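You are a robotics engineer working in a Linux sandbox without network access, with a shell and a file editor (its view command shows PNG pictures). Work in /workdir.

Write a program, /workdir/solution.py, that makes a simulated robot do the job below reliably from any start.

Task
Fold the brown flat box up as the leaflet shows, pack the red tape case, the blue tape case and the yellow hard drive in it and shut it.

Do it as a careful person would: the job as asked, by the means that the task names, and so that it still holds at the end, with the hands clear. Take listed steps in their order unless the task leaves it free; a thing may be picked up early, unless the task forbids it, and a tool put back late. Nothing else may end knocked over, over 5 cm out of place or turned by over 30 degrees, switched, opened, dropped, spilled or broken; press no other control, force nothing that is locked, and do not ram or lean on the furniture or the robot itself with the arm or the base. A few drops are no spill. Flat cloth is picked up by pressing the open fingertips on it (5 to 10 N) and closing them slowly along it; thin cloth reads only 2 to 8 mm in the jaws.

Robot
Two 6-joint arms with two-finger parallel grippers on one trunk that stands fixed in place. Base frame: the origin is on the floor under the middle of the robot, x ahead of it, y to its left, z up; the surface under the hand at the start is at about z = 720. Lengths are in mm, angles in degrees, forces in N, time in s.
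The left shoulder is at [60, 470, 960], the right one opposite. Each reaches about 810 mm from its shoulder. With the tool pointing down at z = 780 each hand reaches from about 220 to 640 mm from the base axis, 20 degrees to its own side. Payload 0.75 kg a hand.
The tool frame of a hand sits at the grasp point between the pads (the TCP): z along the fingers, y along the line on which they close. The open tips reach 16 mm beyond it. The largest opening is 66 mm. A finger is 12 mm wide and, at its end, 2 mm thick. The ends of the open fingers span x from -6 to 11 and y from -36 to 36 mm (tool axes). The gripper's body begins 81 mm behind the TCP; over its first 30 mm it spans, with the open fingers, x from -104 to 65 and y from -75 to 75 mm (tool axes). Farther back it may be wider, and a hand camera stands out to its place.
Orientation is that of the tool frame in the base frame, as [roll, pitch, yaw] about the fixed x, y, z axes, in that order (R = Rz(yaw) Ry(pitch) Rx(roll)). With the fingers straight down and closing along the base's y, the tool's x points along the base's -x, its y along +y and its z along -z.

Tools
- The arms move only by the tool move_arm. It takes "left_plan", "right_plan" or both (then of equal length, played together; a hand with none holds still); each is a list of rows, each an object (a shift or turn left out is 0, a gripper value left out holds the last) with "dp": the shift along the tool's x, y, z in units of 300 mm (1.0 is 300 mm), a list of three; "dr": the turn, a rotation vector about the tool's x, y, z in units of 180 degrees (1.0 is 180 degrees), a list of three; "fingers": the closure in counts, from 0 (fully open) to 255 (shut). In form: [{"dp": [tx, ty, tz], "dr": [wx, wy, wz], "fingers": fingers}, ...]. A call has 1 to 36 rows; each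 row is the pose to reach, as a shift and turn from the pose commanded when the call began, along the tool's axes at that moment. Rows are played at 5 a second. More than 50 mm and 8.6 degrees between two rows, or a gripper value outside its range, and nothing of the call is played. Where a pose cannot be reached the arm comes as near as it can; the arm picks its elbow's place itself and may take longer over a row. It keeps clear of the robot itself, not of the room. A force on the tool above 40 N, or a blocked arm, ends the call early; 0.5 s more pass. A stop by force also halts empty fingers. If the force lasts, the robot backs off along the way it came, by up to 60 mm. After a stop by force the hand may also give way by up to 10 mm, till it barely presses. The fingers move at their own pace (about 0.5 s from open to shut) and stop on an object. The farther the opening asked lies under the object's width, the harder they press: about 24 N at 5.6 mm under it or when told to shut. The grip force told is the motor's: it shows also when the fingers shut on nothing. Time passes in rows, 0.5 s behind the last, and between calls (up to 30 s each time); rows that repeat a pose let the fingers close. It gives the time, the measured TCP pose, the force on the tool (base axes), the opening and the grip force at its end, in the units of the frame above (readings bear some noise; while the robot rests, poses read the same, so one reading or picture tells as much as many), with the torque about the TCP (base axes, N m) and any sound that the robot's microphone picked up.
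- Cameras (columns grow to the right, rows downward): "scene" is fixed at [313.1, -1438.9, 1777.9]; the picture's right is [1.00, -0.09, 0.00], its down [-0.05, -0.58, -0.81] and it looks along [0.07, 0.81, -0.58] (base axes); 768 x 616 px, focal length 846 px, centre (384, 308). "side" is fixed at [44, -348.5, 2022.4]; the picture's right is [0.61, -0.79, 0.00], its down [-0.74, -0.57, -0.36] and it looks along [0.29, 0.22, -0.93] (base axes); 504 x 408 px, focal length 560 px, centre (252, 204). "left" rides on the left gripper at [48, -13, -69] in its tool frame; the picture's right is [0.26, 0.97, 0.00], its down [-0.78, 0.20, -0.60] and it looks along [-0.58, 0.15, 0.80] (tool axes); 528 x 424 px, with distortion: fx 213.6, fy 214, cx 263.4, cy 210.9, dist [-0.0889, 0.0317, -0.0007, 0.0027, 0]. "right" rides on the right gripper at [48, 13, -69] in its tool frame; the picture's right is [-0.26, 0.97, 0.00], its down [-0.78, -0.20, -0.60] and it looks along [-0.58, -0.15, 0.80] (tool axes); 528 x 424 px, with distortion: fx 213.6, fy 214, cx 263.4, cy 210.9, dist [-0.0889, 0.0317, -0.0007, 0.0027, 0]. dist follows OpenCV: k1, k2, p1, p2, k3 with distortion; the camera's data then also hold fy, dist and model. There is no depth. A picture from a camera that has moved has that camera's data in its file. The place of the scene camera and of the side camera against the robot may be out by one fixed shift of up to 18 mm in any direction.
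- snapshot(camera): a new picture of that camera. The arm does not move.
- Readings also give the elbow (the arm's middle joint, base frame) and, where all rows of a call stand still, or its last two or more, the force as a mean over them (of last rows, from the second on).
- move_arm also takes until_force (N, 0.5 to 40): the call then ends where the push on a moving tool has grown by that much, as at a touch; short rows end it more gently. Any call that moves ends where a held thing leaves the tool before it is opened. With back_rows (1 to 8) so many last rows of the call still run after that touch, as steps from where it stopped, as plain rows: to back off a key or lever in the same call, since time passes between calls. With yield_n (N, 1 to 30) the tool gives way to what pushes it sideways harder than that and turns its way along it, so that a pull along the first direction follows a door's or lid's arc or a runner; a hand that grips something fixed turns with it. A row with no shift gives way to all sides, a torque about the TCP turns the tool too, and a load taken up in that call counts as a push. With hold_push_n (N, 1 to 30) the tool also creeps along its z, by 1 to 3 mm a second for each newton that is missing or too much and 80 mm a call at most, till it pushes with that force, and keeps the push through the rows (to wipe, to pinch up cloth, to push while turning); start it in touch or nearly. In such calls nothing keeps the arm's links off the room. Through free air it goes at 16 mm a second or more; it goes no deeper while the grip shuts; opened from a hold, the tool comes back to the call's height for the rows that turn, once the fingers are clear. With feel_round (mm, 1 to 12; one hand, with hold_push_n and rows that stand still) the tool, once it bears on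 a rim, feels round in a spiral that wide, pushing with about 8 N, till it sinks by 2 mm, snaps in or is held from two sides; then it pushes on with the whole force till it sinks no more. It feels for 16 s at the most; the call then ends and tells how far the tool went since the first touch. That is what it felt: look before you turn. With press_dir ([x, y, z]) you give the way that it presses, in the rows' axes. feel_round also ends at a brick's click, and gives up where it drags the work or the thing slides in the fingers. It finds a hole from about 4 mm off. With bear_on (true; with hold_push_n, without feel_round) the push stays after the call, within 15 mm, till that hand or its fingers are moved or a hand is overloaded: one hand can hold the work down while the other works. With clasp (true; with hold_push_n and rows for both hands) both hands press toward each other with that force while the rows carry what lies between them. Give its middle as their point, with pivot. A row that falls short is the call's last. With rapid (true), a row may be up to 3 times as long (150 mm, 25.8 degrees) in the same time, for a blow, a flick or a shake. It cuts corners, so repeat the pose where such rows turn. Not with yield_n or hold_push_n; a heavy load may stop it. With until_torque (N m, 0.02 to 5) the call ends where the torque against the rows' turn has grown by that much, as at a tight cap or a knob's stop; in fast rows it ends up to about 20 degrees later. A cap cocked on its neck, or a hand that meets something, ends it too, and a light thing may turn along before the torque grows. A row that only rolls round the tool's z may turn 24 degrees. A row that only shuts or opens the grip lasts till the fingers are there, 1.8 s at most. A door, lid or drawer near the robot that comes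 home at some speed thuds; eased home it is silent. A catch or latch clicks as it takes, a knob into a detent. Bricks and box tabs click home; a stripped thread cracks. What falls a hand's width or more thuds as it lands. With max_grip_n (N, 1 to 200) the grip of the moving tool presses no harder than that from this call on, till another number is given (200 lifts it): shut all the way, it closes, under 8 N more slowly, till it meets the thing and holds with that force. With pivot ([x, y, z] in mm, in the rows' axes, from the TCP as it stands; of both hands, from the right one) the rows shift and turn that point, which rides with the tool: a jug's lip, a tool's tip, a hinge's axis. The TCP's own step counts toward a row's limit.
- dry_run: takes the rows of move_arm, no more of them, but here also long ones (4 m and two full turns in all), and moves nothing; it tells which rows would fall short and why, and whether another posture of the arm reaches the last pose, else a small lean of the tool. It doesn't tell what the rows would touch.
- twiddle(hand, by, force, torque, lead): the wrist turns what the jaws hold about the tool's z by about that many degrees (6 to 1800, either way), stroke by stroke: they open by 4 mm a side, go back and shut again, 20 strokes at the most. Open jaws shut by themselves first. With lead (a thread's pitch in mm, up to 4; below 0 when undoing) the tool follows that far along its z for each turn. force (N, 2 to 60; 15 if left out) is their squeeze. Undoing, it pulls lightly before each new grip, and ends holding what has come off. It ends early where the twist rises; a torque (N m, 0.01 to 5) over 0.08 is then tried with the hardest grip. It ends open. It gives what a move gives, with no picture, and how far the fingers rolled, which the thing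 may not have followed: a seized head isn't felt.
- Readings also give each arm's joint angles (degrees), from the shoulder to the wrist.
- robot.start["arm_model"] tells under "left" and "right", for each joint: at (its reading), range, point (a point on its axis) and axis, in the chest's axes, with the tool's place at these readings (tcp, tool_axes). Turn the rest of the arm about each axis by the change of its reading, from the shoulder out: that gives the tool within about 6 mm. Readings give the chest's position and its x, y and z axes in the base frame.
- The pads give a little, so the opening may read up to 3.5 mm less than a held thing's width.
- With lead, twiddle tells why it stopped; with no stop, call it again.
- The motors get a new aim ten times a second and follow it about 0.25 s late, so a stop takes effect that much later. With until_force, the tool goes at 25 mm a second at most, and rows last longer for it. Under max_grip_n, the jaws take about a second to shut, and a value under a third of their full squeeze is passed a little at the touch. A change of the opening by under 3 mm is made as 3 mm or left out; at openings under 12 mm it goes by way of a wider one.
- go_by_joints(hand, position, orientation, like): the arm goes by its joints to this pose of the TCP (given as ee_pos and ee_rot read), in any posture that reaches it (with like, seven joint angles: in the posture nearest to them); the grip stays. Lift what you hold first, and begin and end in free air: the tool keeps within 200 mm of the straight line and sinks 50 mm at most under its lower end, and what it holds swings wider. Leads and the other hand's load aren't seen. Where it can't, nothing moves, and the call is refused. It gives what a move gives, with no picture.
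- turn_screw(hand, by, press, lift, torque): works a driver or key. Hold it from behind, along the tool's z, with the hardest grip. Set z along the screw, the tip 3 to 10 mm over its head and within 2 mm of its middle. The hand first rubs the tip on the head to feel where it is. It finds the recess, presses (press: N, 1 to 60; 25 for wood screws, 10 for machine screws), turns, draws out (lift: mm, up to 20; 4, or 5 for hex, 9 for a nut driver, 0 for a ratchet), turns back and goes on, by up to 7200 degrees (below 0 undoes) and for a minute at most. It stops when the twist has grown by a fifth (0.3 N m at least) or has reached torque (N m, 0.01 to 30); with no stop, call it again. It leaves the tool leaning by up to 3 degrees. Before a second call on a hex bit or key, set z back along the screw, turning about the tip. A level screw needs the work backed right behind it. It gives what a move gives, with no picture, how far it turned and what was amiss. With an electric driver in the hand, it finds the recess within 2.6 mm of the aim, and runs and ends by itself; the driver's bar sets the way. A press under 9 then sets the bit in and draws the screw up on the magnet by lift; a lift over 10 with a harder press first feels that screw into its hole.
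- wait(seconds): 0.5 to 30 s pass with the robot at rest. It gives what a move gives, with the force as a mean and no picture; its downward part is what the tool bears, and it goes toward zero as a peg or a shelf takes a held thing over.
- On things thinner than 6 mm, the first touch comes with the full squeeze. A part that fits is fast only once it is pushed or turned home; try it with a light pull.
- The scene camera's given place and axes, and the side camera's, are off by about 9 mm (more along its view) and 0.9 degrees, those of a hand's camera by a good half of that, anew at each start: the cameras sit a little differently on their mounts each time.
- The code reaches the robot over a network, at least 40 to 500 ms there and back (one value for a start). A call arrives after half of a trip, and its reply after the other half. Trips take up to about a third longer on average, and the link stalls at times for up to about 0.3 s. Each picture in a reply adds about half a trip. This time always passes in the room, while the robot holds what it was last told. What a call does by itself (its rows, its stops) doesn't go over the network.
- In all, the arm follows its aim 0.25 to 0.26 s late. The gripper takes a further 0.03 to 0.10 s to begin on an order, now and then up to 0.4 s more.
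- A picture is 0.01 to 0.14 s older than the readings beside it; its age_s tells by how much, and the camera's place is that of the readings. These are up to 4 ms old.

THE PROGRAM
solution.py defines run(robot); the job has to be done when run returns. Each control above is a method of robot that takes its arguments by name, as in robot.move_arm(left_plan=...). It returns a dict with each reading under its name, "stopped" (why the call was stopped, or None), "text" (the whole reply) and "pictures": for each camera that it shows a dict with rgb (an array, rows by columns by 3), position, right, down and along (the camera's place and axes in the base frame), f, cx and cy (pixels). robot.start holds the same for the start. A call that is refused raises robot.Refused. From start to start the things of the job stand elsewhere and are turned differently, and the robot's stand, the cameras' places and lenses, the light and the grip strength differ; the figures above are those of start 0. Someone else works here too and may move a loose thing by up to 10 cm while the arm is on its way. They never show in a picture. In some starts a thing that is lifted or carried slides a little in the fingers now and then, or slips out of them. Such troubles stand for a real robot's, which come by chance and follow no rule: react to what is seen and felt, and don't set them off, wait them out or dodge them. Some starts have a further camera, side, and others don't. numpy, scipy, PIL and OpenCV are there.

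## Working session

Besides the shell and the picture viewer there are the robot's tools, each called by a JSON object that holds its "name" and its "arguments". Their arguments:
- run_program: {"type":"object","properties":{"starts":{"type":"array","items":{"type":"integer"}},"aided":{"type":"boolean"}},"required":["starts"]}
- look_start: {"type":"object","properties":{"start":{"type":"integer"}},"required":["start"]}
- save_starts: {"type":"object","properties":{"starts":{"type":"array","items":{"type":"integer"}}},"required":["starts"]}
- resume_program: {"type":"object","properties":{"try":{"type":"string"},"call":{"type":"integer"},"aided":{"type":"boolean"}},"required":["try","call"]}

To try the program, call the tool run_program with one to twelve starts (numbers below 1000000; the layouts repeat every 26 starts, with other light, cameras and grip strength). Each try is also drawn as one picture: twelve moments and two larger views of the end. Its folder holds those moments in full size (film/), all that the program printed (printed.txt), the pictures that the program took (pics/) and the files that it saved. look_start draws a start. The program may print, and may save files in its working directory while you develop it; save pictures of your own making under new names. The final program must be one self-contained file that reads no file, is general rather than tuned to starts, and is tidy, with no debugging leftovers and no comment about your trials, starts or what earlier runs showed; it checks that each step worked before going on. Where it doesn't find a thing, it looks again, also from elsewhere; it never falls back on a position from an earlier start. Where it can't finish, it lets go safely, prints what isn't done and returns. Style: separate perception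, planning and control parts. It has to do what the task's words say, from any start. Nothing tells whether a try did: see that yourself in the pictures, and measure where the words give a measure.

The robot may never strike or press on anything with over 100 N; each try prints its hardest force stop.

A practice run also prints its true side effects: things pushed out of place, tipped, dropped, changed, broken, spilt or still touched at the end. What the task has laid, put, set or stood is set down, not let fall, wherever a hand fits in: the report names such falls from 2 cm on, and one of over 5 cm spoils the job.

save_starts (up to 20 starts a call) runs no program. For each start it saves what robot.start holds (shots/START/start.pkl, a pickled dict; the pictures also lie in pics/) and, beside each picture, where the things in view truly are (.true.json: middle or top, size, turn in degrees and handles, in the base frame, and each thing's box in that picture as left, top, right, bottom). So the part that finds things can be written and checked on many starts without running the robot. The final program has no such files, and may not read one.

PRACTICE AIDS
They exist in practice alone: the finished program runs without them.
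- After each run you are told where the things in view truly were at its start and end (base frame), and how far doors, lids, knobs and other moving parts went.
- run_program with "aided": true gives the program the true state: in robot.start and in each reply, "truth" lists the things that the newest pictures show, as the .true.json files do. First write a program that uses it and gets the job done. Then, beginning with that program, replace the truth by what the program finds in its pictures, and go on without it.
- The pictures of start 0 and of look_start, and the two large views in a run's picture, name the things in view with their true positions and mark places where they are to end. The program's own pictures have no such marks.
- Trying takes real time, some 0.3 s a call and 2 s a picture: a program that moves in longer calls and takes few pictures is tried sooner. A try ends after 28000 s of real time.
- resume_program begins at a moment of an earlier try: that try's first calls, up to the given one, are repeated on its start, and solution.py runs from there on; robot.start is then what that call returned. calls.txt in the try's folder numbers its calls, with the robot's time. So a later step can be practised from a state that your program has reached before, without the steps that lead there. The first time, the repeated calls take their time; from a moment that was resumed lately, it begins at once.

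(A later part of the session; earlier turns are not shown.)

```bash
cd /workdir; cat src/00_head.py src/10_geometry.py src/20_arms.py src/30_box.py
```

```text
"""Folds a flat mailer box up, packs three things in it and shuts it, with two soft arms.

The file has five parts: models (geometry, arms, box), perception, planning, control, and the job.
Lengths are in mm, angles in degrees, forces in N.
"""
import copy
import functools
import heapq
import itertools
import re
from dataclasses import dataclass, field, replace
from typing import NamedTuple

import cv2
import numpy as np
from scipy.optimize import least_squares
from scipy.spatial.distance import cdist
from scipy.spatial.transform import Rotation


class Mishap(Exception):
    """A step did not go as planned; it may be tried again after a fresh look."""


class Stuck(Exception):
    """The job cannot go on."""
# ======================================================================================================
# Models: geometry
# ======================================================================================================

TABLE = 720.0
TABLE_EDGE = 205.0
UP = np.array([0.0, 0.0, 1.0])


def sin(angle):
    return np.sin(np.radians(angle))


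def cos(angle):
    return np.cos(np.radians(angle))


def atan2(y, x):
    return np.degrees(np.arctan2(y, x))


def wrap(angle, period=360.0):
    return (angle + period / 2) % period - period / 2


def heading(angle):
    return np.array([cos(angle), sin(angle)])


def unit(v):
    return np.asarray(v, float) / np.linalg.norm(v)


def _turn(angle, i, j):
    R = np.zeros((*np.shape(angle), 3, 3))
    R[..., i, i] = R[..., j, j] = cos(angle)
    R[..., j, i] = sin(angle)
    R[..., i, j], R[..., 3 - i - j, 3 - i - j] = -R[..., j, i], 1
    return R


def rx(angle):
    return _turn(angle, 1, 2)


def ry(angle):
    return _turn(angle, 2, 0)


def rz(angle):
    return _turn(angle, 0, 1)


def rotvec(R):
    return np.degrees(Rotation.from_matrix(R).as_rotvec())


def from_rotvec(v):
    return cv2.Rodrigues(np.radians(np.asarray(v, float)))[0]


def axes(z, y):
    """The rotation with this z axis and a y axis as near as can be to y."""
    z = unit(z)
    y = unit(y - z * (z @ y))
    return np.column_stack([np.cross(y, z), y, z])


def pose(p=(0, 0, 0), R=None):
    T = np.eye(4)
    T[:3, 3] = p
    if R is not None:
        T[:3, :3] = R
    return T


def inv(T):
    return pose(-T[:3, :3].T @ T[:3, 3], T[:3, :3].T)


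def apply(T, points):
    return np.asarray(points, float) @ T[:3, :3].T + T[:3, 3]


def shift_of(x):
    """The pose for six numbers: a shift and a rotation vector."""
    return pose(x[:3], from_rotvec(x[3:6]))


def numbers_of(T):
    return np.concatenate([T[:3, 3], rotvec(T[:3, :3])])


def blend(A, B, t):
    return pose(A[:3, 3] + (B[:3, 3] - A[:3, 3]) * t, A[:3, :3] @ from_rotvec(rotvec(A[:3, :3].T @ B[:3, :3]) * t))


def apart(A, B):
    """Distance and angle between two poses."""
    cosine = (np.sum(A[:3, :3] * B[:3, :3]) - 1) / 2
    return np.linalg.norm(A[:3, 3] - B[:3, 3]), np.degrees(np.arccos(np.clip(cosine, -1, 1)))


def raised(T, height):
    return pose(UP * height) @ T


def lying(place, z=TABLE):
    """The pose of something that lies level at a place (x, y, yaw)."""
    return pose([place[0], place[1], z], rz(place[2]))


def place_of(T):
    return np.array([T[0, 3], T[1, 3], atan2(T[1, 0], T[0, 0])])


def grid(xs, ys, zs):
    return np.array(list(itertools.product(xs, ys, zs)), float)


def inside(polygon, points):
    x, y = points[..., 0], points[..., 1]
    hit = np.zeros(x.shape, bool)
    for (x0, y0), (x1, y1) in zip(polygon, np.roll(polygon, -1, 0)):
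        if y0 != y1:
            hit ^= ((y0 > y) != (y1 > y)) & (x < x0 + (y - y0) * (x1 - x0) / (y1 - y0))
    return hit


class Block(NamedTuple):
    """A cuboid: the pose of its middle and its half sizes."""
    pose: np.ndarray
    half: np.ndarray

    @property
    def corners(self):
        return apply(self.pose, grid(*[(-1, 1)] * 3) * self.half)

    def distance(self, points):
        x, y, z = np.moveaxis(np.abs((points - self.pose[:3, 3]) @ self.pose[:3, :3]) - self.half, -1, 0)
        outside = np.sqrt(np.maximum(x, 0) ** 2 + np.maximum(y, 0) ** 2 + np.maximum(z, 0) ** 2)
        return outside + np.minimum(np.maximum(np.maximum(x, y), z), 0)
# ======================================================================================================
# Models: the arms
# ======================================================================================================

SIDES = ("left", "right")
OTHER = {"left": "right", "right": "left"}
MIRROR = {"left": -1.0, "right": 1.0}
SHOULDER = {side: np.array([60.0, -470.0 * MIRROR[side], 960.0]) for side in SIDES}
UPPER_ARM = np.array([60.0, 0.0, 300.0])
FOREARM, HAND = 300.0, 199.8
JOINT_RANGE = np.array([[-175, 175], [-104, 70], [2, 178], [-175, 175], [-105, 126], [-175, 175]], float)
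STAND = Block(pose([-30, 0, 800]), np.array([212.0, 660.0, 32.0]))
OPEN = 66.0
TIP = np.array([2.5, 0.0, 16.0])        # midway between the fingertips, in the tool frame
DOWN = np.diag([-1.0, 1.0, -1.0])


def chain(side, q):
    """Elbow, wrist and the tool's orientation at these joint angles, or at several sets of them."""
    q, m = np.moveaxis(q, -1, 0), MIRROR[side]
    R = rz(m * q[0]) @ ry(q[1])
    elbow = SHOULDER[side] + R @ UPPER_ARM
    R = R @ ry(q[2])
    return elbow, elbow + R[..., 2] * FOREARM, R @ rz(m * q[3]) @ ry(q[4]) @ rz(m * q[5])


def tool_pose(side, q):
    _, wrist, R = chain(side, q)
    return pose(wrist + R[:, 2] * HAND, R)


def solve_joints(side, T):
    """Joint angles for one tool pose or many, with the elbow up; NaN for those out of reach."""
    m = MIRROR[side]
    x, y, z = np.moveaxis(T[..., :3, 3] - T[..., :3, 2] * HAND - SHOULDER[side], -1, 0)
    upper, crook = np.linalg.norm(UPPER_ARM), atan2(UPPER_ARM[0], UPPER_ARM[2])
    c = (x * x + y * y + z * z - upper ** 2 - FOREARM ** 2) / (2 * upper * FOREARM)
    bend = np.degrees(np.arccos(np.where(np.abs(c) <= 1, c, np.nan)))
    q1, q3 = atan2(y, x), bend + crook
    q2 = atan2(np.hypot(x, y), z) - atan2(FOREARM * sin(bend), upper + FOREARM * c) - crook
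    M = np.moveaxis(ry(-q2 - q3) @ rz(-q1) @ T[..., :3, :3], (-2, -1), (0, 1))
    q4, q5, q6 = atan2(M[1, 2], M[0, 2]), atan2(np.hypot(M[0, 2], M[1, 2]), M[2, 2]), atan2(M[2, 1], -M[2, 0])
    return np.stack([m * q1, q2, q3, m * q4, q5, m * q6], -1)


def flipped(q):
    """The other posture of the wrist that gives the same tool pose."""
    return wrap(q * [1, 1, 1, 1, -1, 1] + [0, 0, 0, 180, 0, 180])


def joints_for(side, T, near=None):
    """Joint angles for a tool pose, with the wrist nearest to 'near'; None out of reach."""
    q = solve_joints(side, T)
    if np.isnan(q).any():
        return None
    return q if near is None else near + min((wrap(q - near), wrap(flipped(q) - near)), key=lambda step: np.abs(step).sum())


def jacobian(side, q, point):
    """How far a point of the tool moves for a degree of each joint."""
    here = apply(tool_pose(side, q), point)
    return np.array([apply(tool_pose(side, q + step), point) - here for step in np.eye(6) * 1e-3]).T * 1e3


def tips_at(point, R):
    """The tool pose that has the middle between its fingertips at this point."""
    return pose(np.asarray(point, float) - R @ TIP, R)


def finger_outline(back):
    """Extent of a finger so far behind its tip: from and to along x, inner and outer face along y."""
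    depths = [0, 66, 72, 88]
    return (np.interp(back, depths, [-3.5, -27, -19, -19]), np.interp(back, depths, [8.5, 29, 19, 19]),
            0.078 * back, min(1.6 + 0.42 * back, 26.0))


def _finger_skin():
    points = []
    for back in (0, 8, 16, 25, 34, 44, 55, 66, 88):
        low, high, inner, outer = finger_outline(back)
        points.append(grid((low, high), (inner, outer), [TIP[2] - back]))
    return np.vstack(points)


def _palm_skin(side):
    camera = grid((-13, 13), (-13, 13), (-10, 12)) + [52, 13 * MIRROR[side], -76]
    return np.vstack([grid((-20, 20), np.linspace(-75, 75, 7), (-73, -100)), grid((-40, 28), (-24, 24), (-90, -135)),
                      grid((-65, -85, -105), (-23, 0, 23), (-100, -140)), grid([-116], (-23, 23), (-112, -125)),
                      grid((-28, 28), (-28, 28), (-165, -200, -225)), camera])


FINGER_SKIN = _finger_skin()
PALM_SKIN = {side: _palm_skin(side) for side in SIDES}
LINK_RADIUS = 38.0


def arm_solids(side, q, gap):
    """Sets of points whose hulls cover an arm in a picture: the two fingers first, then the palm and the links."""
    (elbow, wrist, _), T = chain(side, q), tool_pose(side, q)
    finger = np.vstack([FINGER_SKIN, grid((-30, 30), (8, 50), (-52, -75))]) + [0, gap / 2, 0]
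    joints, cube = [SHOULDER[side] - 130 * UP, SHOULDER[side], elbow, wrist], grid(*[(-LINK_RADIUS, LINK_RADIUS)] * 3)
    return [apply(T, part) for part in (finger, finger * [1, -1, 1], PALM_SKIN[side])] + [
        np.vstack([a + cube, b + cube]) for a, b in zip(joints, joints[1:])]


def hand_skin(side, poses, gaps):
    """Points on the fingers and points on the palm of a hand, at all of some tool poses."""
    finger = FINGER_SKIN + np.multiply.outer(gaps, [[0, 0.5, 0]])
    return [(part @ poses[:, :3, :3].transpose(0, 2, 1) + poses[:, None, :3, 3]).reshape(-1, 3)
            for part in (np.hstack([finger, finger * [1, -1, 1]]), PALM_SKIN[side])]


def link_points(side, way):
    """Points along the middle of the upper arm and the forearm, at all of some sets of joint angles."""
    elbow, wrist, _ = chain(side, way)
    spaced = lambda a, b, shares: (a + np.multiply.outer(shares, b - a)).reshape(-1, 3)
    return np.vstack([spaced(SHOULDER[side], elbow, np.arange(2, 7) / 6), spaced(elbow, wrist, np.arange(1, 9) / 8)])


def least_distance(points, others):
    """Between two sets of points, as far as it is under 100 mm."""
    near = lambda a, b: a[((a > b.min(0, initial=np.inf) - 100) & (a < b.max(0, initial=-np.inf) + 100)).all(1)]
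    points = near(points, others)
    return cdist(points, near(others, points)).min(initial=100.0)


class ArmShape(NamedTuple):
    """Points on the skin of the fingers and of the palm, and points along the middle of the links."""
    fingers: np.ndarray
    palm: np.ndarray
    links: np.ndarray

    @classmethod
    def at(cls, side, way, gap):
        poses = np.array([tool_pose(side, q) for q in way])
        return cls(*hand_skin(side, poses, np.full(len(way), gap)), link_points(side, np.array(way)))

    @property
    def hand(self):
        return np.vstack([self.fingers, self.palm])

    def links_distance(self, other):
        """The least distance between two arms, but for that between their hands."""
        return min(least_distance(self.links, other.hand), least_distance(other.links, self.hand),
                   least_distance(self.links, other.links) - LINK_RADIUS + 2) - LINK_RADIUS - 2

    def distance_to_arm(self, other):
        return min(self.links_distance(other), least_distance(self.hand, other.hand) - 4)
# ======================================================================================================
# Models: the box and the scene
# ======================================================================================================

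CARD = 3.0


class Panel(NamedTuple):
    """A panel of the blank, in the box's frame: origin under the floor's middle, y toward the lid."""
    parent: str
    hinge: tuple            # a point of its crease
    axis: tuple             # folding up turns it about this direction
    outline: np.ndarray     # anticlockwise, as it lies in the flat blank


def _panels():
    mirrored = lambda half: [(-x, y) for x, y in reversed(half)]
    whole = lambda half: np.array(half + mirrored(half), float)
    panels = {
        "floor": Panel("", (0, 0), (1, 0), whole([(101.5, -76.5), (101.5, 76.5)])),
        "front": Panel("floor", (0, -76.5), (-1, 0), whole([(102.8, -119.4), (102.8, -76.5)])),
        "top": Panel("front", (0, -119.4), (-1, 0), whole([(99.1, -126.3), (99.5, -119.4)])),
        "inner": Panel("top", (0, -126.3), (-1, 0), whole([(39.5, -167), (40, -169.9), (73, -169.9), (73.5, -167),
                                                           (96.3, -167), (99.1, -126.3)])),
        "back": Panel("floor", (0, 76.5), (1, 0), whole([(102.8, 76.5), (102.8, 119.6)])),
        "lid": Panel("back", (0, 119.6), (1, 0), whole([(97, 119.6), (97, 262.5)])),
        "tuck": Panel("lid", (0, 262.5), (1, 0), whole([(92.5, 262.5), (81, 299.2)])),
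    }
    side = [(101.5, -73.2), (145, -73.2), (145, 73.2), (101.5, 73.2)]
    front_ear = [(105, -73.2), (105, -128.7), (132.8, -128.7), (143.1, -109), (143.1, -73.2)]
    back_ear = [(105, 73.2), (143.1, 73.2), (143.1, 104.7), (133.2, 124.7), (105, 124.7)]
    wing = [(97, 125.5), (104.5, 127.6), (111.2, 131.8), (117.6, 138.6), (123.3, 147.1), (128.4, 156),
            (132.6, 165.6), (132.6, 244.1), (97, 257.8)]
    for sign, name in ((1, "right"), (-1, "left")):
        own = lambda half: np.array(half if sign > 0 else mirrored(half), float)
        panels[name + " side"] = Panel("floor", (sign * 101.5, 0), (0, -sign), own(side))
        panels[name + " front ear"] = Panel(name + " side", (0, -73.2), (-1, 0), own(front_ear))
        panels[name + " back ear"] = Panel(name + " side", (0, 73.2), (1, 0), own(back_ear))
        panels[name + " wing"] = Panel("lid", (sign * 97, 0), (0, -sign), own(wing))
    return panels


PANELS = _panels()
CREASES = [name for name in PANELS if name != "floor"]
EARS = [name for name in PANELS if name.endswith("ear")]
WALLS = ("left side", "right side", "front", "inner")
WALL = 44.5                 # height of the standing walls
TAB = 2.9                   # so far the tabs stand out from the inner wall


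def crease_frame(name, along=0.0):
    """A frame under a crease of the flat blank: x out over the flap, y along the crease, z up."""
    panel = PANELS[name]
    y = -np.array([*panel.axis, 0.0])
    return pose(np.array([*panel.hinge, 0.0]) + np.abs(y) * along, np.column_stack([np.cross(y, UP), y, UP]))


def flap_length(name):
    """From a crease to the free edge of its flap. The wall top is taken together with the inner wall."""
    frame = crease_frame(name)
    outline = PANELS["inner" if name == "top" else name].outline
    return ((outline - frame[:2, 3]) @ frame[:2, 0]).max() - TAB * (name == "top")


def panel_poses(angles):
    """For each panel, the move that takes it from the flat blank to where it is folded."""
    poses = {"floor": np.eye(4)}
    for name in CREASES:
        panel = PANELS[name]
        point = np.array([*panel.hinge, CARD / 2])
        R = from_rotvec(np.array([*panel.axis, 0.0]) * angles[name])
        poses[name] = poses[panel.parent] @ pose(point - R @ point, R)
    return poses


ITEM_SIZES = {"red tape case": (79.0, 54.0, 16.0), "blue tape case": (79.0, 54.0, 16.0),
              "yellow hard drive": (90.0, 48.0, 16.0)}


def item_block(name, foot):
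    """The block of an item, from the pose of the middle of its underside."""
    half = np.array(ITEM_SIZES[name]) / 2
    return Block(foot @ pose(UP * half[2]), half)


class Clutter(NamedTuple):
    """The low things on the table, as a map of the distance to the nearest of them."""
    corner: np.ndarray
    room: np.ndarray
    PITCH, HEIGHT = 2.5, 13.0

    def distance(self, points):
        cells = np.clip((points[..., :2] - self.corner) / self.PITCH + 0.5, 0, np.array(self.room.shape) - 1).astype(int)
        return np.hypot(self.room[cells[..., 0], cells[..., 1]], np.maximum(points[..., 2] - TABLE - self.HEIGHT, 0))


@dataclass
class Scene:
    """What is known of the things on the table."""
    box: np.ndarray = field(default_factory=lambda: np.eye(4))
    angles: dict = field(default_factory=lambda: dict.fromkeys(CREASES, 0.0))
    items: dict = field(default_factory=dict)       # name: pose of the middle of its underside
    packed: list = field(default_factory=list)
    bystanders: dict = field(default_factory=dict)  # name: block or map of something that has to stay where it is

    def bend(self, name):
        """The angle of a flap. The two creases of the narrow wall top count as one."""
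        return self.angles[name] + self.angles["inner"] * (name == "top")

    def panel_blocks(self, names):
        poses, blocks = panel_poses(self.angles), []
        for name in names:
            low, high = PANELS[name].outline.min(0), PANELS[name].outline.max(0)
            blocks.append(Block(self.box @ poses[name] @ pose([*(low + high) / 2, CARD / 2]),
                                np.array([*(high - low) / 2, CARD / 2])))
        return blocks

    def move_box(self, box):
        for name in self.packed:
            self.items[name] = box @ inv(self.box) @ self.items[name]
        self.box = box

    def pose_of(self, item=None):
        return self.box if item is None else self.items[item]

    def obstacles(self):
        loose = {name: item_block(name, T) for name, T in self.items.items() if name not in self.packed}
        return {**self.bystanders, **loose}
```

```bash
cd /workdir; cat src/50_motions.py
```

```text
# ======================================================================================================
# Planning: the motions of the hands, in the frame of the thing they work on
# ======================================================================================================

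NO_PUSH = np.zeros(3)
HOVER = 55.0


class Key(NamedTuple):
    """A moment of a motion: the tool's pose, its opening, and the force that the tip at tool y = 'at' exerts."""
    pose: np.ndarray
    gap: float
    push: np.ndarray = NO_PUSH
    at: float = 0.0

    def moved(self, T):
        return self._replace(pose=T @ self.pose, push=T[:3, :3] @ self.push)

    def above(self, height):
        return self._replace(pose=raised(self.pose, height), push=NO_PUSH)

    def pressing(self, force):
        return self._replace(push=-UP * force)

    def toward(self, other, t):
        return Key(blend(self.pose, other.pose, t), *(a + (b - a) * t for a, b in zip(self[1:], other[1:])))


def backed_off(key, distance):
    return Key(key.pose @ pose([0, 0, -distance]), key.gap)


class Plan(NamedTuple):
    """One way to do a step: the hand, the keys it passes (the first is where it hovers), what made them, and
    the panels that it must not touch."""
    side: str
    keys: list
    cost: float = 0.0
    style: object = None
    avoid: tuple = ()


class Jaws(NamedTuple):
    """Open jaws across a crease. Points are (out, up) from the crease; a positive tilt leans the hand inward."""
    crease: np.ndarray
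    flip: int
    lean: float

    def inner_at(self, point, tilt, gap, push=(0, 0)):
        across = np.array([cos(tilt), 0, sin(tilt)])
        middle = np.array([point[0], 0, point[1] + 6 * abs(sin(self.lean))]) + across * gap / 2
        R = axes([sin(tilt), 0, -cos(tilt)], across * self.flip) @ ry(self.lean * self.flip)
        return Key(tips_at(middle, R), gap, np.array([push[0], 0.0, push[1]]), -self.flip * gap / 2).moved(self.crease)

    def outer_at(self, point, tilt, gap, push=(0, 0)):
        return self.inner_at(np.subtract(point, gap * heading(tilt)), tilt, gap, push)._replace(at=self.flip * gap / 2)

    def between(self, inner, outer, press=0.0):
        span = np.subtract(outer, inner)
        return self.inner_at(inner, atan2(span[1], span[0]), np.linalg.norm(span), (0, -press))


def jaw_styles(crease, alongs, leans=(0, 15, -15)):
    """The ways to set jaws across a crease, each with its cost; the first place along it is the best."""
    for along, flip, lean in itertools.product(alongs, (1, -1), leans):
        yield Jaws(crease_frame(crease, along), flip, lean), abs(along - alongs[0]) / 15 + abs(lean) / 3


def on_flap(radius, angle):
    """A point of a flap's outer face."""
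    return np.array([0, CARD / 2]) + radius * heading(angle) + CARD / 2 * heading(angle - 90)


# ---- one flap, one hand: the inner fingertip holds the box down and the outer one turns the flap

PRESS = 19.0
FLAT = 10.0         # up to this angle a flap's edge has to be pinched at the very tip
MOST_TILT = 49.0
FLAP_PLACES = {"side": (0, 30, -30), "wing": (205,), "tuck": (0, 40, -40), "top": (0, 20, -20)}


def flap_start(jaws, length, rest):
    """Jaws round a flap: one tip inside the crease, the other at the table beyond the flap's edge."""
    outer = on_flap(length, rest)[0] + 5
    return jaws.between((max(outer - (62 if rest <= FLAT else 64), -length), CARD), (outer, 0 if rest <= FLAT else 2))


def flap_roll(jaws, length, rest, gap, end):
    """The hand rolls about the inner tip and closes, so that the flap's edge keeps its place on the outer finger.

    'gap' is the opening at which that finger meets the edge. Gives the keys of the roll by the flap's angle.
    """
    inner = np.array([on_flap(length, rest)[0] - gap, CARD])
    first, end = length * sin(rest) - 2 * (rest > FLAT), min(end, 56 if rest <= FLAT else 180)
    keys, tilt = {}, 0.0
    for angle in np.linspace(rest, end, int((end - rest) / 5) + 2):
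        span = on_flap(length, angle) - inner
        depth = np.interp(angle, [rest, rest + 50], [first, min(first, -0.75 * inner[0], 0.35 * length)])
        sticking = atan2(span[1], span[0]) - np.degrees(np.arcsin(min(depth / np.linalg.norm(span), 1)))
        if sticking > MOST_TILT and angle < 98:
            break
        tilt = min(max(sticking, tilt), MOST_TILT) if keys else sticking
        gap, normal = span @ heading(tilt) - 0.078 * (span @ heading(tilt + 90)), heading(angle - 90)
        if angle - tilt > 80:
            gap = max(gap, (on_flap(0, angle) - inner) @ normal / (heading(tilt) @ normal))
        keys[angle] = jaws.inner_at(inner, tilt, gap, (0, -PRESS))
    return keys


def flap_release(jaws, tool, gap):
    """From a tool pose and opening, the jaws open and right themselves while the inner tip holds the box.

    A fingertip that is lifted off at a steep slant takes the card along.
    """
    inner, outer = apply(inv(jaws.crease) @ tool, TIP + np.outer([-1, 1], [0, jaws.flip * max(gap, 1) / 2, 0]))
    tilt, steps = atan2(*(outer - inner)[[2, 0]]), np.linspace(0, 1, int(OPEN - gap) // 7 + 3)
    return [jaws.inner_at((inner[0], CARD), np.interp(t, [0.4, 1], [tilt, min(tilt, 28)]), gap + (OPEN - gap) * t, (0, -13))
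            for t in steps]


def flap_plans(name, rest, end):
    length = flap_length(name)
    for jaws, cost in jaw_styles(name, FLAP_PLACES[name.split()[-1]]):
        start = flap_start(jaws, length, rest)
        roll = list(flap_roll(jaws, length, rest, start.gap - 5, end).values())
        free = flap_release(jaws, roll[-1].pose, roll[-1].gap)[-1]
        keys = [start.above(HOVER), start, *roll[::-5][::-1], free.above(HOVER)]
        yield from (Plan(side, keys, cost, jaws) for side in SIDES)


# ---- shut fingers as a stick: to hold the box down, to drag it, to shut the lid

def stick_styles(tilts, spins=(0, 90, 180, 270), bearings=range(0, 360, 45)):
    """Orientations of a shut hand that leans by a tilt toward a bearing, each with its cost."""
    for tilt in tilts:
        for bearing, spin in itertools.product(bearings if tilt else (0, 45), spins):
            yield rz(bearing) @ ry(tilt) @ DOWN @ rz(spin), tilt / 10


def stick_on(point, R):
    """A shut hand whose tip just touches this point of a level face."""
    return Key(tips_at(np.asarray(point, float) + UP * 6 * abs(R[2, 0]), R), 0.0)


HOLD = 13.0


def hold_plans(places, sides=SIDES):
    """A stick on the box's floor; the first place is the best."""
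    for place in places:
        rank = np.linalg.norm(np.subtract(place, places[0])) / 25
        for R, cost in stick_styles((0, 22, 38)):
            key = stick_on([*place, CARD], R)
            yield from (Plan(side, [key.above(HOVER + 15), key], cost + rank, None, WALLS) for side in sides)


# ---- an ear: jaws astride it turn with it. They push it low down, or the side wall would tip and jam it

EAR_GAP, EAR_END = 26.0, 128.0


def ear_way(name, style, angles):
    across, along = -1 if "left" in name else 1, -1 if "front" in name else 1
    (lean, flip), keys = style, []
    outward = lambda angle: np.array([across * cos(angle), along * sin(angle), 0])
    for angle in angles:
        R = lean @ axes(-UP, flip * outward(min(angle, 15 + 0.66 * angle)))
        gap = np.interp(angle, [60, 100], [EAR_GAP, max(14, 44 * np.hypot(*lean[:2, 2]))])
        outer = np.array([101.5 * across, 73.2 * along, 9 + 6 * abs(R[2, 0])]) + 43 * outward(angle + 90) + 1.5 * outward(angle)
        keys.append(Key(tips_at(outer - flip * R[:, 1] * gap / 2, R), gap))
    return keys


def ear_plans(name, rest):
    across, along = -1 if "left" in name else 1, -1 if "front" in name else 1
    for tilt, slant, flip in itertools.product((0, 15, 26, 35), (0, -15, -30, 12), (1, -1)):
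        lean = from_rotvec(tilt * np.cross(UP, [across * sin(slant), along * cos(slant), 0]))
        keys = ear_way(name, (lean, flip), np.linspace(rest - 8, EAR_END, 5))
        for side in SIDES if tilt or not slant else ():
            yield Plan(side, [keys[0].above(HOVER + 10), *keys, keys[2].above(HOVER + 10)], tilt / 10 + abs(slant) / 20, (lean, flip))


# ---- a back ear has to stand square, or the back wall catches under it. A stick bends it on, once the sides are fast

SQUARE_END = 169.0


def ear_squaring(name, R, angles):
    across = -1 if "left" in name else 1
    outward = lambda angle: np.array([across * cos(angle), sin(angle), 0])
    skin = (np.vstack([FINGER_SKIN, FINGER_SKIN * [1, -1, 1]]) - TIP) @ R.T
    skin = skin[skin[:, 2] < 19]
    return [Key(tips_at([101.5 * across, 73.2, 24] + 38 * outward(angle + 90)
                        + (CARD / 2 - (skin @ outward(angle)).min()) * outward(angle), R), 0.0) for angle in angles]


def ear_squaring_plans(name, rest):
    for R, cost in stick_styles((0, 20, 35)):
        keys = ear_squaring(name, R, np.linspace(rest - 16, SQUARE_END - 12, 4))
        keys = [keys[0].above(HOVER), *keys, keys[1].above(HOVER)]
        yield from (Plan(side, keys, cost, R, (PANELS[name].parent,)) for side in SIDES)


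# ---- the front: wall, wall top and inner wall roll over the ears

FRONT_LEANS = (0, 12, -12, 24, -24, 34, -34)


def on_inner_wall(bend, radius):
    """A point of the inner wall's outer face while the front wall stands; 'bend' is that of both upper creases."""
    return (np.array([0, CARD / 2 + 42.9]) + 6.9 * heading(90 + min(bend, 90))
            + radius * heading(90 + bend) + CARD / 2 * heading(bend))


def front_lift(jaws, top):
    """Jaws that hold the raised inner wall draw the front wall up from the table."""
    keys = []
    for angle in np.linspace(0, 60, 7):
        slope = max(top, 42) + angle * 0.8
        middle = np.array([0, CARD / 2]) + 42.9 * heading(angle) + 25 * heading(slope)
        keys.append(jaws.inner_at(middle - 15 * heading(slope - 90), slope - 90, 30.0, min(angle, 8) * heading(angle + 90)))
    return keys


def front_lift_plans(top):
    for jaws, cost in jaw_styles("front", (0, 20, -20), FRONT_LEANS):
        keys = front_lift(jaws, top)
        yield Plan("left", [backed_off(keys[0], 60), keys[0], keys[3], keys[-1], backed_off(keys[3], 50)], cost, jaws)


BACKING = 24.0      # the height at which a fingertip backs the standing front wall


def front_raise(jaws, rest):
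    """Jaws that lean outward take the bent front between them, and the lower tip raises the wall."""
    tilt = np.interp(rest, [20, 50], [-32, -40])
    under = on_flap(41, rest) + 9 * heading(tilt)
    under[1] = max(under[1], 3.0)
    keys = [jaws.outer_at(under + back * heading(90 + tilt), tilt, OPEN) for back in (75, 20, 0)]
    for t in np.linspace(0, 1, 7):
        angle, radius = rest + (90 - rest) * t, np.interp(t, [0.3, 1], [33, BACKING])
        push = min(0.3 + 3 * t, 1) * 240 / radius * heading(angle + 90) - 4 * t * heading(angle)
        keys.append(jaws.outer_at(on_flap(radius, angle), tilt + (-52 - tilt) * t, OPEN, push))
    return keys


ROLL_PUSHES = {60: (-10, -3), 80: (-8, -7), 100: (-6, -10), 120: (-5, -12), 140: (-4, -12)}


def front_roll(jaws):
    """The inner tip rolls the inner wall over, while the outer one backs the front wall."""
    keys = []
    for bend, (out, up) in ROLL_PUSHES.items():
        key = jaws.between(on_inner_wall(bend, 27), (CARD / 2, np.interp(bend, [80, 140], [BACKING, BACKING - 3])))
        keys.append(key._replace(push=jaws.crease[:3, :3] @ [out, 0, up], at=0.0))
    return keys


class Squeeze(NamedTuple):
    """The jaws take the rolled front at its foot, and draw the tabs over the floor into their slots."""
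    down: list
    shut: list
    rock: list
    seat: list

    @classmethod
    def of(cls, jaws):
        def key(middle, gap, push, tilt=0):
            return jaws.inner_at(np.subtract(middle, gap / 2 * heading(tilt)), tilt, gap, push)._replace(at=0.0)
        return cls([key((-14, 13), 33, (0, -6)), key((-16, 4), 37, (0, -4))],
                   [key((-8, 4), 20, (6, 0)), key((-5, 5), 0, (14, 0))],
                   [key((-4, 6), 0, (14, 0), -9), key((-4, 6), 0, (14, 0), 2)],
                   [key((-4, 3), 0, (4, -11), 3)])


def front_plans(rest):
    for jaws, cost in jaw_styles("front", (0,), FRONT_LEANS):
        squeeze = Squeeze.of(jaws)
        keys = front_raise(jaws, rest)[::3] + front_roll(jaws)[::2] + squeeze.down[1:] + squeeze.seat
        yield Plan("left", keys + [keys[-1].above(HOVER)], cost, jaws)


# ---- the back wall and the lid

def lid_lift(style, angles):
    """Fingertips that pinch a wing carry the lid round the back wall's crease; the wing turns between them."""
    (across, flip, least), frame, keys = style[:3], crease_frame("back"), []
    for angle in angles:
        pinch, slope = np.array([0, CARD / 2]) + 125 * heading(angle) + 17 * heading(angle + 90), max(least, angle + 50)
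        push = (3 * heading(angle) + 2.5 * heading(angle + 90)) * min(angle / 10, 1)
        R = axes([-cos(slope), 0, -sin(slope)], [0, flip, 0])
        keys.append(Key(tips_at([pinch[0], -96 * across, pinch[1]], R), 28.0, np.array([push[0], 0, push[1]])).moved(frame))
    return keys


def lid_lift_plans(rest):
    for style in itertools.product((1, -1), (1, -1), (90, 72, 108), (90, 80, 70)):
        keys = lid_lift(style, np.linspace(rest, style[3], 4))
        keys = [backed_off(keys[0], HOVER), *keys, backed_off(keys[2], 45)]
        yield from (Plan(side, keys, abs(style[2] - 90) / 15 + (90 - style[3]) / 3, style) for side in SIDES)


def on_lid(turn, radius):
    """A point of the lid's outer face; 'turn' is the bend of the back wall's crease and the lid's together."""
    return (np.array([0, CARD / 2]) + 43.1 * heading(min(turn, 90)) + radius * heading(turn)
            + CARD / 2 * heading(turn - 90))


AJAR = 160.0        # here the wings are in, and the tuck flap can still pass over the front wall
LID_MOMENT = 320.0  # N mm


def lid_sweep(jaws, turns):
    """One fingertip takes the lid over, and slides toward its crease; the other comes to stand behind the back wall."""
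    keys, tilt = [], -36
    for turn in turns:
        radius = np.interp(turn, [95, 130], [105, 45])
        gap = np.interp(turn, [105, 135], [0, (CARD / 2 + 1 - on_lid(AJAR, 45)[0]) / cos(tilt)])
        keys.append(jaws.inner_at(on_lid(turn, radius), tilt, gap, LID_MOMENT / radius * heading(turn + 90)))
    return keys


def lid_sweep_plans(rest):
    for jaws, cost in jaw_styles("back", (0,)):
        keys = lid_sweep(jaws, np.linspace(rest - 22, AJAR, 6))
        yield Plan("right", [backed_off(keys[0], 110), *keys, backed_off(keys[-1], 50)], cost, jaws)


def turn_under(jaws, tool, gap):
    """How far the lid is turned while it bears on the inner fingertip of these jaws."""
    out, _, up = apply(inv(jaws.crease) @ tool, TIP - [0, jaws.flip * gap / 2, 0])
    return atan2(up - WALL - CARD / 2, out) % 360


TUCK_TILT, TUCK_RADIUS, TUCK_IN, TUCKED = -40.0, 22.0, 103.0, 169.0


def lid_corner(turn):
    """The tuck flap's crease, seen from the front wall's."""
    return np.array([-153.0, WALL]) + 143 * heading(180 - turn)


def on_tuck(jaws, turn, bend, spare=0.0, push=(0, 0)):
    """Jaws round the lid's corner: the outer tip is on the tuck flap, the inner one on the lid or 'spare' from it."""
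    along, normal = 180 - turn - bend, heading(270 - turn)
    point = TUCK_RADIUS * heading(along) + CARD / 2 * heading(along + 90)
    gap = (TUCK_RADIUS + CARD / 2) / -(heading(TUCK_TILT) @ normal) + spare
    return jaws.outer_at(lid_corner(turn) + point, TUCK_TILT, gap, push)._replace(at=0.0)


def on_shut_lid(jaws):
    return jaws.inner_at((-26, WALL + CARD / 2), -30, 0)


def stop_plans(tuck):
    """A shut hand that bears on the front wall's top, so that the box can neither tip nor slide. It can also tuck
    the flap in and press the lid home."""
    for jaws, cost in jaw_styles("front", (0,), FRONT_LEANS[:5]):
        key = jaws.inner_at((-2, WALL + CARD / 2), TUCK_TILT, 0)
        keys = [backed_off(key, 70), on_tuck(jaws, AJAR, tuck - 30, 16), on_tuck(jaws, TUCKED, TUCK_IN), on_shut_lid(jaws)]
        yield Plan("left", [key.above(HOVER), *keys, key], cost, jaws)


def lid_press_plans():
    for R, cost in stick_styles((0, 20, 35)):
        key = stick_on([0, -48, WALL + CARD / 2], R)
        yield from (Plan(side, [key.above(HOVER + 25), key], cost) for side in SIDES)


# ---- packing: the tape cases go in with room for the fingers, and are pushed apart for the drive

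SLOTS = (50.0, -50.0)       # where the tape cases are set down, along the box's x
PACKED_Y = 3.0
SPREAD = 55.0


def item_grips():
    """The ways to take an item across its width, in its own frame, each with its cost."""
    for lean, spin in itertools.product((0, 14, -14, 26, -26, 36, -36), (0, 180)):
        yield tips_at([0, 0, 8], ry(lean) @ DOWN @ rz(spin)), abs(lean) / 8


def carrying_way(start, goal, turn):
    """The poses of an item from where it lies to where it is to lie. It goes no higher than it must."""
    a, b = np.array([*start[:3, 3], place_of(start)[2]]), np.array([*goal[:3, 3], place_of(start)[2] + turn])
    near = max(1 - 150 / np.linalg.norm(b[:2] - a[:2]), 0)
    stops = [(0, 0, a[2]), (0, 0, a[2] + 26), (near / 2, 0.4, TABLE + 46), (near, 0.8, TABLE + 60), (1, 1, TABLE + 60),
             (1, 1, b[2])]
    return [lying([*(a + (b - a) * t)[:2], a[3] + turn * u], z) for t, u, z in stops]


def carry_plans(scene, name, goal):
    """Plans in the box's frame that take an item to a goal, which it may reach either way round."""
    start = inv(scene.box) @ scene.items[name]
    least = wrap(place_of(goal)[2] - place_of(start)[2], 180)
    for (grip, cost), turn in itertools.product(item_grips(), (least, least - 180 * np.sign(least))):
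        way = [inv(scene.box) @ T @ grip for T in carrying_way(scene.items[name], scene.box @ goal, turn)]
        keys = [Key(raised(way[0], HOVER), OPEN), *(Key(T, 60.0) for T in way), Key(raised(way[-1], HOVER + 10), 60.0)]
        yield from (Plan(side, keys, cost + abs(turn) / 60, (grip, turn), ("lid", "tuck")) for side in SIDES)


def spread_plans():
    for grip, cost in item_grips():
        key = Key(lying([0, PACKED_Y, 90], CARD) @ grip, SPREAD)
        yield from (Plan(side, [key.above(HOVER + 10), key], cost, None, ("lid", "tuck")) for side in SIDES)


# ---- a standing wall as a handle

def wall_grip(jaws, angle):
    return jaws.outer_at(on_flap(24, angle) + 11 * heading(angle - 90), angle - 90, 25)


def wall_grip_plans(scene):
    for name in ("right side", "left side"):
        if scene.angles[name] > 65:
            for jaws, cost in jaw_styles(name, (0, 35, -35), (0, 20, -20)):
                key = wall_grip(jaws, scene.angles[name])
                yield from (Plan(side, [key.above(HOVER), key], cost) for side in SIDES)


# ---- looking: the fingers hide the lower half of a hand's picture

CAMERA = np.array([48.0, 0.0, -70.0])
SIGHT = unit([-0.3, 0, 1])


def look_plans(target, distances=(250, 200)):
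    """Open hands whose cameras look at a point. The style of each is the camera's place."""
    for (R, cost), distance in itertools.product(stick_styles((0, 20, 38)), distances):
        eye = np.asarray(target, float) - R @ SIGHT * distance
        key = Key(pose(eye - R @ CAMERA, R), OPEN)
        yield from (Plan(side, [key], cost / 4 + (distances[0] - distance) / 25, eye, tuple(PANELS)) for side in SIDES)
```

```bash
cd /workdir; cat src/60_control.py src/70_hands.py
```

```text
# ======================================================================================================
# Control
# ======================================================================================================

STIFFNESS = np.array([5.5, 3.4, 3.9, 1.6, 2.0, 1.0])    # N m for a degree


def droop(side, q, load=np.zeros(6)):
    """How far each joint rests beyond its command, and how far friction holds it back, in degrees.

    Pressing down takes weight off the shoulder, and friction with it.
    """
    reach = np.linalg.norm((chain(side, q)[1] - SHOULDER[side])[:2])
    relief = np.clip(1 - load[1] / 7.5, 0.5, 1)
    return (np.array([0, 0.175 + 0.0026 * reach, 0.41, 0, 0, 0]),
            np.array([0.18, (0.025 + 0.0026 * reach) * relief, 0.46, 0.26, 0.33, 0.25]))


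def read_pose(reply, side):
    R = Rotation.from_euler("xyz", reply[side + "_ee_rot"], degrees=True).as_matrix()
    return pose(reply[side + "_ee_pos"], R)


def read_joints(reply, side):
    """The six joint angles, refined by the tool's pose, which is read more finely."""
    q = np.delete(np.array(reply[side + "_joint angles"], float), 2)
    fine = joints_for(side, read_pose(reply, side), q)
    return fine if fine is not None and np.abs(fine - q).max() < 0.6 else q


class Row(NamedTuple):
    """What one hand is told for a fifth of a second."""
    command: np.ndarray
    gap: float

    def seen_from(self, start):
        step = inv(start) @ self.command
        return {"dp": list(step[:3, 3] / 300), "dr": list(rotvec(step[:3, :3]) / 180),
                "fingers": int(round(np.clip(255 * (1 - self.gap / OPEN), 0, 255)))}


def playable(rows, last):
    """The rows of one call, with long ones divided, and how many of the given rows are done before each."""
    plan, done = [], [0]
    for index, row in enumerate(rows):
        count = 1 + int(max(max(np.divide(apart(last[side], row[side].command), (48, 8.3))) for side in row))
        plan += [{side: Row(blend(last[side], command, i / count), gap) for side, (command, gap) in row.items()}
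                 for i in range(1, count + 1)]
        done += [index] * (count - 1) + [index + 1]
        last = {side: row[side].command for side in row}
    return plan[:36], done


class Arm:
    """One arm's readings, and the commands that make its soft joints reach a key."""

    def __init__(self, side, start):
        self.side = side
        self.offset = np.zeros(6)       # true joint angles less read ones
        self.read(start)
        self.wanted_gap = OPEN
        self.give_up()

    def read(self, reply):
        self.q = read_joints(reply, self.side)
        self.force = np.array(reply[self.side + "_contact_force"])
        self.gap = reply[self.side + "_finger_gap"]

    def give_up(self):
        """Takes the arm as it stands for the aim, as the robot does after a stop."""
        self.aim, self.command = self.q.copy(), tool_pose(self.side, self.q)
        self.sense, self.load, self.push, self.at = np.zeros(6), np.zeros(6), NO_PUSH, 0.0

    @property
    def joints(self):
        return self.q + self.offset

    @property
    def pose(self):
        return tool_pose(self.side, self.joints)

    @property
    def key(self):
        return Key(tool_pose(self.side, self.aim + self.offset), self.wanted_gap, self.push, self.at)

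    @property
    def shape(self):
        return ArmShape.at(self.side, [self.joints], self.gap)

    @property
    def miss(self):
        """How far the fingertips stand from where they should."""
        return apply(self.pose, TIP) - apply(self.key.pose, TIP)

    def row_for(self, key, fingers):
        q = joints_for(self.side, key.pose, self.aim + self.offset)
        if q is None or (q < JOINT_RANGE[:, 0] + 2).any() or (q > JOINT_RANGE[:, 1] - 2).any():
            raise Mishap(f"a pose is out of the {self.side} hand's reach")
        torque = jacobian(self.side, q, TIP + [0, key.at, 0]).T @ key.push * np.degrees(1e-3)
        self.push, self.at, self.wanted_gap = key.push, key.at, key.gap if fingers else self.wanted_gap
        return Row(tool_pose(self.side, self.command_for_joints(q, torque / STIFFNESS)), self.wanted_gap)

    def command_for_joints(self, q, load):
        q = q - self.offset
        self.sense = np.clip(self.sense + (q + load - self.aim - self.load) / 0.15, -1, 1)
        self.aim, self.load = q, load
        sag, friction = droop(self.side, q, load)
        return q + load - sag + friction * self.sense

    def corrected_command(self):
        """The command that takes out what is left of each joint's error."""
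        error = np.where(np.abs(self.aim - self.q) < 0.08, 0.0, self.aim - self.q)
        sag, friction = droop(self.side, self.aim, self.load)
        onward = joints_for(self.side, self.command, self.q) + error
        back = self.aim + self.load - sag + 0.8 * friction * np.sign(error)
        command = np.where(error * self.sense < 0, back, onward)
        self.sense = np.where(error != 0, np.sign(error), self.sense)
        return command


class Rig:
    """The robot's calls: keys in, rows out. A call that is stopped or refused raises Mishap."""

    def __init__(self, robot):
        self.robot = robot
        self.arms = {side: Arm(side, robot.start) for side in SIDES}
        self.heard = ""

    def call(self, name, **arguments):
        try:
            reply = getattr(self.robot, name)(**arguments)
        except self.robot.Refused as refusal:
            raise Mishap(f"{name} was refused: {refusal}") from None
        if "left_ee_pos" in reply:
            for arm in self.arms.values():
                arm.read(reply)
        self.heard += " ".join(line for line in reply["text"].lower().splitlines() if line.startswith("heard"))
        return reply

    def picture(self, camera):
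        return self.call("snapshot", camera=camera)["pictures"][camera]

    def jump(self, side, q):
        """Goes by the joints, through free air."""
        arm = self.arms[side]
        command = arm.command_for_joints(q, np.zeros(6))
        T, arm.push = tool_pose(side, command), NO_PUSH
        try:
            reply = self.call("go_by_joints", hand=side, position=list(T[:3, 3]), like=list(np.insert(command, 2, 0)),
                              orientation=list(Rotation.from_matrix(T[:3, :3]).as_euler("xyz", degrees=True)))
            if reply["stopped"]:
                raise Mishap(f"the {side} arm was stopped: {reply['stopped']}")
        except Mishap:
            arm.give_up()
            raise
        arm.command = T

    def follow(self, side, keys, **options):
        self.follow_both({side: keys}, **options)

    def follow_both(self, ways, step=12.0, turn=7.0, dwell=0, fingers=True, **options):
        """Moves the hands in time through their keys (in the base frame), by about 'step' mm and 'turn' degrees a row."""
        rows, arms = [], {side: copy.copy(self.arms[side]) for side in ways}
        for keys in zip(*ways.values()):
            legs = [(arm, arm.key, key) for arm, key in zip(arms.values(), keys)]
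            size = max(max(*np.divide(apart(last.pose, key.pose), (step, turn)), np.linalg.norm(key.push - last.push) / 7)
                       for _, last, key in legs)
            count = int(np.ceil(max(size, 1) - 0.05))
            for t in np.arange(1, count + 1) / count:
                rows.append({arm.side: arm.row_for(last.toward(key, t), fingers) for arm, last, key in legs})
        for side, arm in arms.items():
            vars(self.arms[side]).update(vars(arm))
        self.play(rows + rows[-1:] * dwell, **options)

    def grip(self, side, gap, force=200, rows=3):
        arm = self.arms[side]
        arm.wanted_gap = gap
        self.play([{side: Row(arm.command, gap)}] * rows, max_grip_n=force)

    def settle(self, side, within=1.5):
        arm = self.arms[side]
        for _ in range(3):
            if np.linalg.norm(arm.miss) > within:
                self.play([{side: Row(tool_pose(side, arm.corrected_command()), arm.wanted_gap)}])

    def play(self, rows, carrying=False, **options):
        """Plays rows, each a Row for every hand that moves. Card that slides out of the jaws is no reason to stop."""
        arms, slips = [self.arms[side] for side in rows[0]], 0
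        while rows:
            plan, done = playable(rows, {arm.side: arm.command for arm in arms})
            plans = {arm.side + "_plan": [row[arm.side].seen_from(arm.command) for row in plan] for arm in arms}
            try:
                reply = self.call("move_arm", **plans, **options)
                stop = reply["stopped"] or "out of reach" * ("out of reach" in reply["text"])
                if stop and (carrying or slips > 3 or "left the tool" not in stop):
                    raise Mishap(f"a move ended early: {stop}")
            except Mishap:
                for arm in arms:
                    arm.give_up()
                raise
            for arm in arms:
                arm.command = read_pose(reply, arm.side) if stop else plan[-1][arm.side].command
            stopped_in = re.search(r"row (\d+)", stop)
            rows = rows[done[int(stopped_in[1]) - 1 if stopped_in else len(plan)]:]
            slips += bool(stop)


class Hands:
    """The moves that all steps share: going to the work, landing, holding the box down and sliding it."""

    def __init__(self, rig, eyes, scene):
        self.rig, self.eyes, self.scene = rig, eyes, scene
        self.arms = rig.arms
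        self.hold = None        # the plan of the hand that holds the box down

    def on_box(self, keys):
        return [key.moved(self.scene.box) for key in keys]

    def travel(self, side, q, item=None):
        arm = self.arms[side]
        if np.abs(q - arm.aim - arm.offset).max() > 1.5:
            for stop in route(side, arm.joints, q, arm.gap, self.scene, self.arms[OTHER[side]].shape, item):
                self.rig.jump(side, stop)

    def park(self, side):
        self.travel(side, joints_for(side, PARK[side]))

    def clear_of(self, choice):
        """Parks the other hand if it is idle and in the way of a plan."""
        other = OTHER[choice.plan.side]
        if not (self.hold and self.hold.side == other) and choice.shape.distance_to_arm(self.arms[other].shape) < 55:
            self.park(other)

    def go_to(self, choice, item=None):
        """Takes a hand to where its plan hovers."""
        self.clear_of(choice)
        self.travel(choice.plan.side, choice.joints[0], item)

    def land(self, side, key, press=0.0, within=1.5):
        """Comes down on a key from where the hand hovers."""
        if abs(key.gap - self.arms[side].wanted_gap) > 6:
            self.rig.grip(side, key.gap, rows=2)
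        self.rig.follow(side, [key.above(HOVER), key.above(8)], step=20, max_grip_n=200)
        self.rig.settle(side, within)
        self.rig.follow(side, [key.above(4), key] + [key.pressing(press)] * (press > 0), step=4)

    def rise(self, side, gap=None, height=HOVER):
        key = self.arms[side].key.above(0)
        free = key._replace(gap=key.gap if gap is None else gap)
        self.rig.follow(side, [key, key.above(3), free.above(6), free.above(12), free.above(height)], step=20, max_grip_n=200)

    def let_go(self):
        if self.hold:
            side, self.hold = self.hold.side, None
            self.rise(side, height=HOVER + 15)

    def recover(self):
        """After a mishap: frees the hands and looks again."""
        self.come_free()
        self.inspect()

    def retire(self):
        """Frees the hands and takes them away from the work."""
        for move in (self.come_free, lambda: self.park("left"), lambda: self.park("right")):
            try:
                move()
            except Mishap as mishap:
                print(f"clearing the hands: {mishap}")

    def come_free(self):
        """Opens the hands that are low, and lifts them."""
        self.hold = None
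        for side, arm in self.arms.items():
            height = TABLE + 90 - apply(arm.pose, TIP)[2]
            if height > 0:
                arm.give_up()
                self.rise(side, min(arm.gap + 14, OPEN) if arm.gap > 2 else 0.0, max(height, 15))

    def spares_hold(self, choice):
        return not self.hold or (choice.plan.side != self.hold.side and choice.shape.distance_to_arm(self.arms[self.hold.side].shape) > 25)

    def look_round(self, target, creases, read):
        """Looks at a point of the box's frame, from one place after another, until the views can be read."""
        views, been = [], []
        for _ in range(4):
            shunned = np.vstack([*been, self.arms[self.hold.side].shape.hand if self.hold else np.zeros((0, 3))])
            plans = self.with_travel(view_plans(self.scene, target, creases, shunned))
            choice = next(filter(self.spares_hold, Options(plans, self.scene).ranked(self.scene)), None)
            if choice:
                self.go_to(choice)
                if self.arms[choice.plan.side].gap < OPEN - 12:
                    self.rig.grip(choice.plan.side, OPEN, rows=1)
                been.append(apply(self.scene.box, choice.plan.style))
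            views += self.eyes.views_of(apply(self.scene.box, target))
            if read(views):
                return True
            if not choice or len(been) > 1:
                self.let_go()
        return False

    def inspect(self, *touched):
        """Measures the box's place and its creases, above all those that were just worked on."""
        if not self.look_round(middle_of(self.scene, touched), touched, lambda views: self.eyes.study_box(views, touched)):
            print("the pictures leave doubt about the box")

    def find_item(self, name):
        """Measures where an item lies; if it is not where it was, looks all over the table."""
        scene = self.scene
        last = [apply(inv(scene.box), scene.items[name][:3, 3])] if name in scene.items else []
        for target in last + [[0, y, 0] for y in (-300, -100, 150)]:
            if self.look_round(np.array(target), (), lambda views: self.eyes.place_item(name, views)):
                return
        raise Stuck(f"the {name} is not to be seen")

    def with_travel(self, plans):
        """The same plans, dearer by the way that each hand has to go."""
        def way(plan):
            distance, angle = apart(self.arms[plan.side].pose, self.scene.box @ plan.keys[0].pose)
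            return min(distance / 150 + angle / 30, 3.0)
        return [plan._replace(cost=plan.cost + way(plan)) for plan in plans]

    def pick(self, step):
        """Picks the plans of a step, keeping the present hold if it will do. None if there are none."""
        step = step._replace(work=self.with_travel(step.plans(self.scene)))
        keeping = any(plan is self.hold for plan in step.hold)
        return keeping and Chooser(step._replace(hold=[self.hold]), self.scene).pick(self.scene, 3) or Chooser(step, self.scene).pick(self.scene)

    def prepare(self, step, *later):
        """Makes room for a step, and if it can for later ones too; sets the holding hand and brings the working
        one over its work. Gives that hand's plan."""
        moves = 0
        for _ in range(7):
            pick = self.pick(step)
            if (not pick or pick.room < 2 and not moves) and (later and self.make_room([step, *later]) or self.make_room([step])):
                moves += 1
                continue
            if not pick:
                raise Mishap("no hand can get at the work")
            planned = self.scene.pose_of(step.item)
            if not (pick.hold and pick.hold.plan is self.hold):
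                self.let_go()
                if pick.hold and not self.take_hold(pick.hold, planned):
                    continue
            if self.arrive(pick.work, planned, step.item):
                return pick.work.plan
            self.let_go()
        raise Mishap("things do not stay where they are seen")

    def arrive(self, choice, planned, item=None):
        """Takes a hand over its work and looks. Tells whether the box, or the item, is still where it was."""
        self.go_to(choice, item)
        views = self.eyes.views_of(apply(self.arms[choice.plan.side].pose, TIP + [0, 0, HOVER]))
        if item and not self.eyes.place_item(item, views):
            self.find_item(item)
            return False
        if not item and not self.eyes.check_box(views):
            self.inspect()
            return False
        distance, angle = apart(planned, self.scene.pose_of(item))
        return distance < 14 and angle < (8 if item else 4)

    def take_hold(self, choice, planned):
        if not self.arrive(choice, planned):
            return False
        self.land(choice.plan.side, self.on_box(choice.plan.keys)[-1], press=HOLD, within=4)
        self.hold = choice.plan
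        return True

    def make_room(self, steps):
        """Slides the box to the nearest place that leaves these steps enough room. Tells whether there is one."""
        grips = list(wall_grip_plans(self.scene))
        found = better_place(self.scene, steps, self.with_travel(grips or FLOOR_HANDLES), turning=bool(grips))
        if found:
            way, choice = found
            self.let_go()
            if self.arrive(choice, self.scene.box):
                self.slide_box(choice.plan.side, choice.plan.keys[1], way, press=0 if grips else HOLD)
        return bool(found)

    def slide_box(self, side, key, way, press):
        self.land(side, key.moved(self.scene.box), press=press, within=3)
        if not press:
            self.rig.grip(side, 0)
        self.rig.follow(side, [key.pressing(press).moved(lying(place)) for place in way], step=16, turn=4, fingers=False)
        self.scene.move_box(lying(way[-1]))
        self.rig.grip(side, key.gap, rows=2)
        self.rise(side)
        self.inspect()


FLOOR_HANDLES = [plan for plan in hold_plans([(0, 0), (60, 0)]) if plan.cost < 3.5]


class Worker:
    """What the parts of the job share."""

    def __init__(self, hands):
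        self.hands, self.rig, self.eyes, self.scene = hands, hands.rig, hands.eyes, hands.scene
        self.angles = hands.scene.angles

    def until(self, done, attempt, what, tries):
        """Repeats an attempt until the pictures show that it is done."""
        for _ in range(tries):
            if done():
                return
            try:
                attempt()
            except Mishap as mishap:
                print(f"{what}: {mishap}")
                self.hands.recover()
        if not done():
            raise Stuck(f"could not {what}")


class Surveyor(Worker):
    """The first look round: it calibrates arms and cameras on the flat blank, and finds the other things."""

    def survey(self):
        self.mapped = False
        self.until(lambda: self.mapped, self.attempt, "make out the flat box", 3)
        for name in ITEM_SIZES:
            if name not in self.scene.items:
                self.hands.find_item(name)

    def attempt(self):
        hands, eyes = self.hands, self.eyes
        found = eyes.find_blank()
        for shot in eyes.survey if found else ():
            eyes.calibrate(shot)
        hands.park("right")
        if not found:
            hands.park("left")
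            return eyes.begin_survey()
        before = eyes.add_shots(eyes.fixed)
        for side in SIDES:
            for choice in survey_choices(self.scene, side, 7):
                hands.travel(side, choice.joints[0])
                eyes.calibrate(*eyes.add_shots([side]))
            hands.park(side)
        after = eyes.add_shots(eyes.fixed)
        if not eyes.blank_stayed(before, after) or not eyes.calibrated():
            return eyes.begin_survey()
        for shot in after:
            eyes.calibrate(shot)
        eyes.map_table()
        self.mapped = True
```

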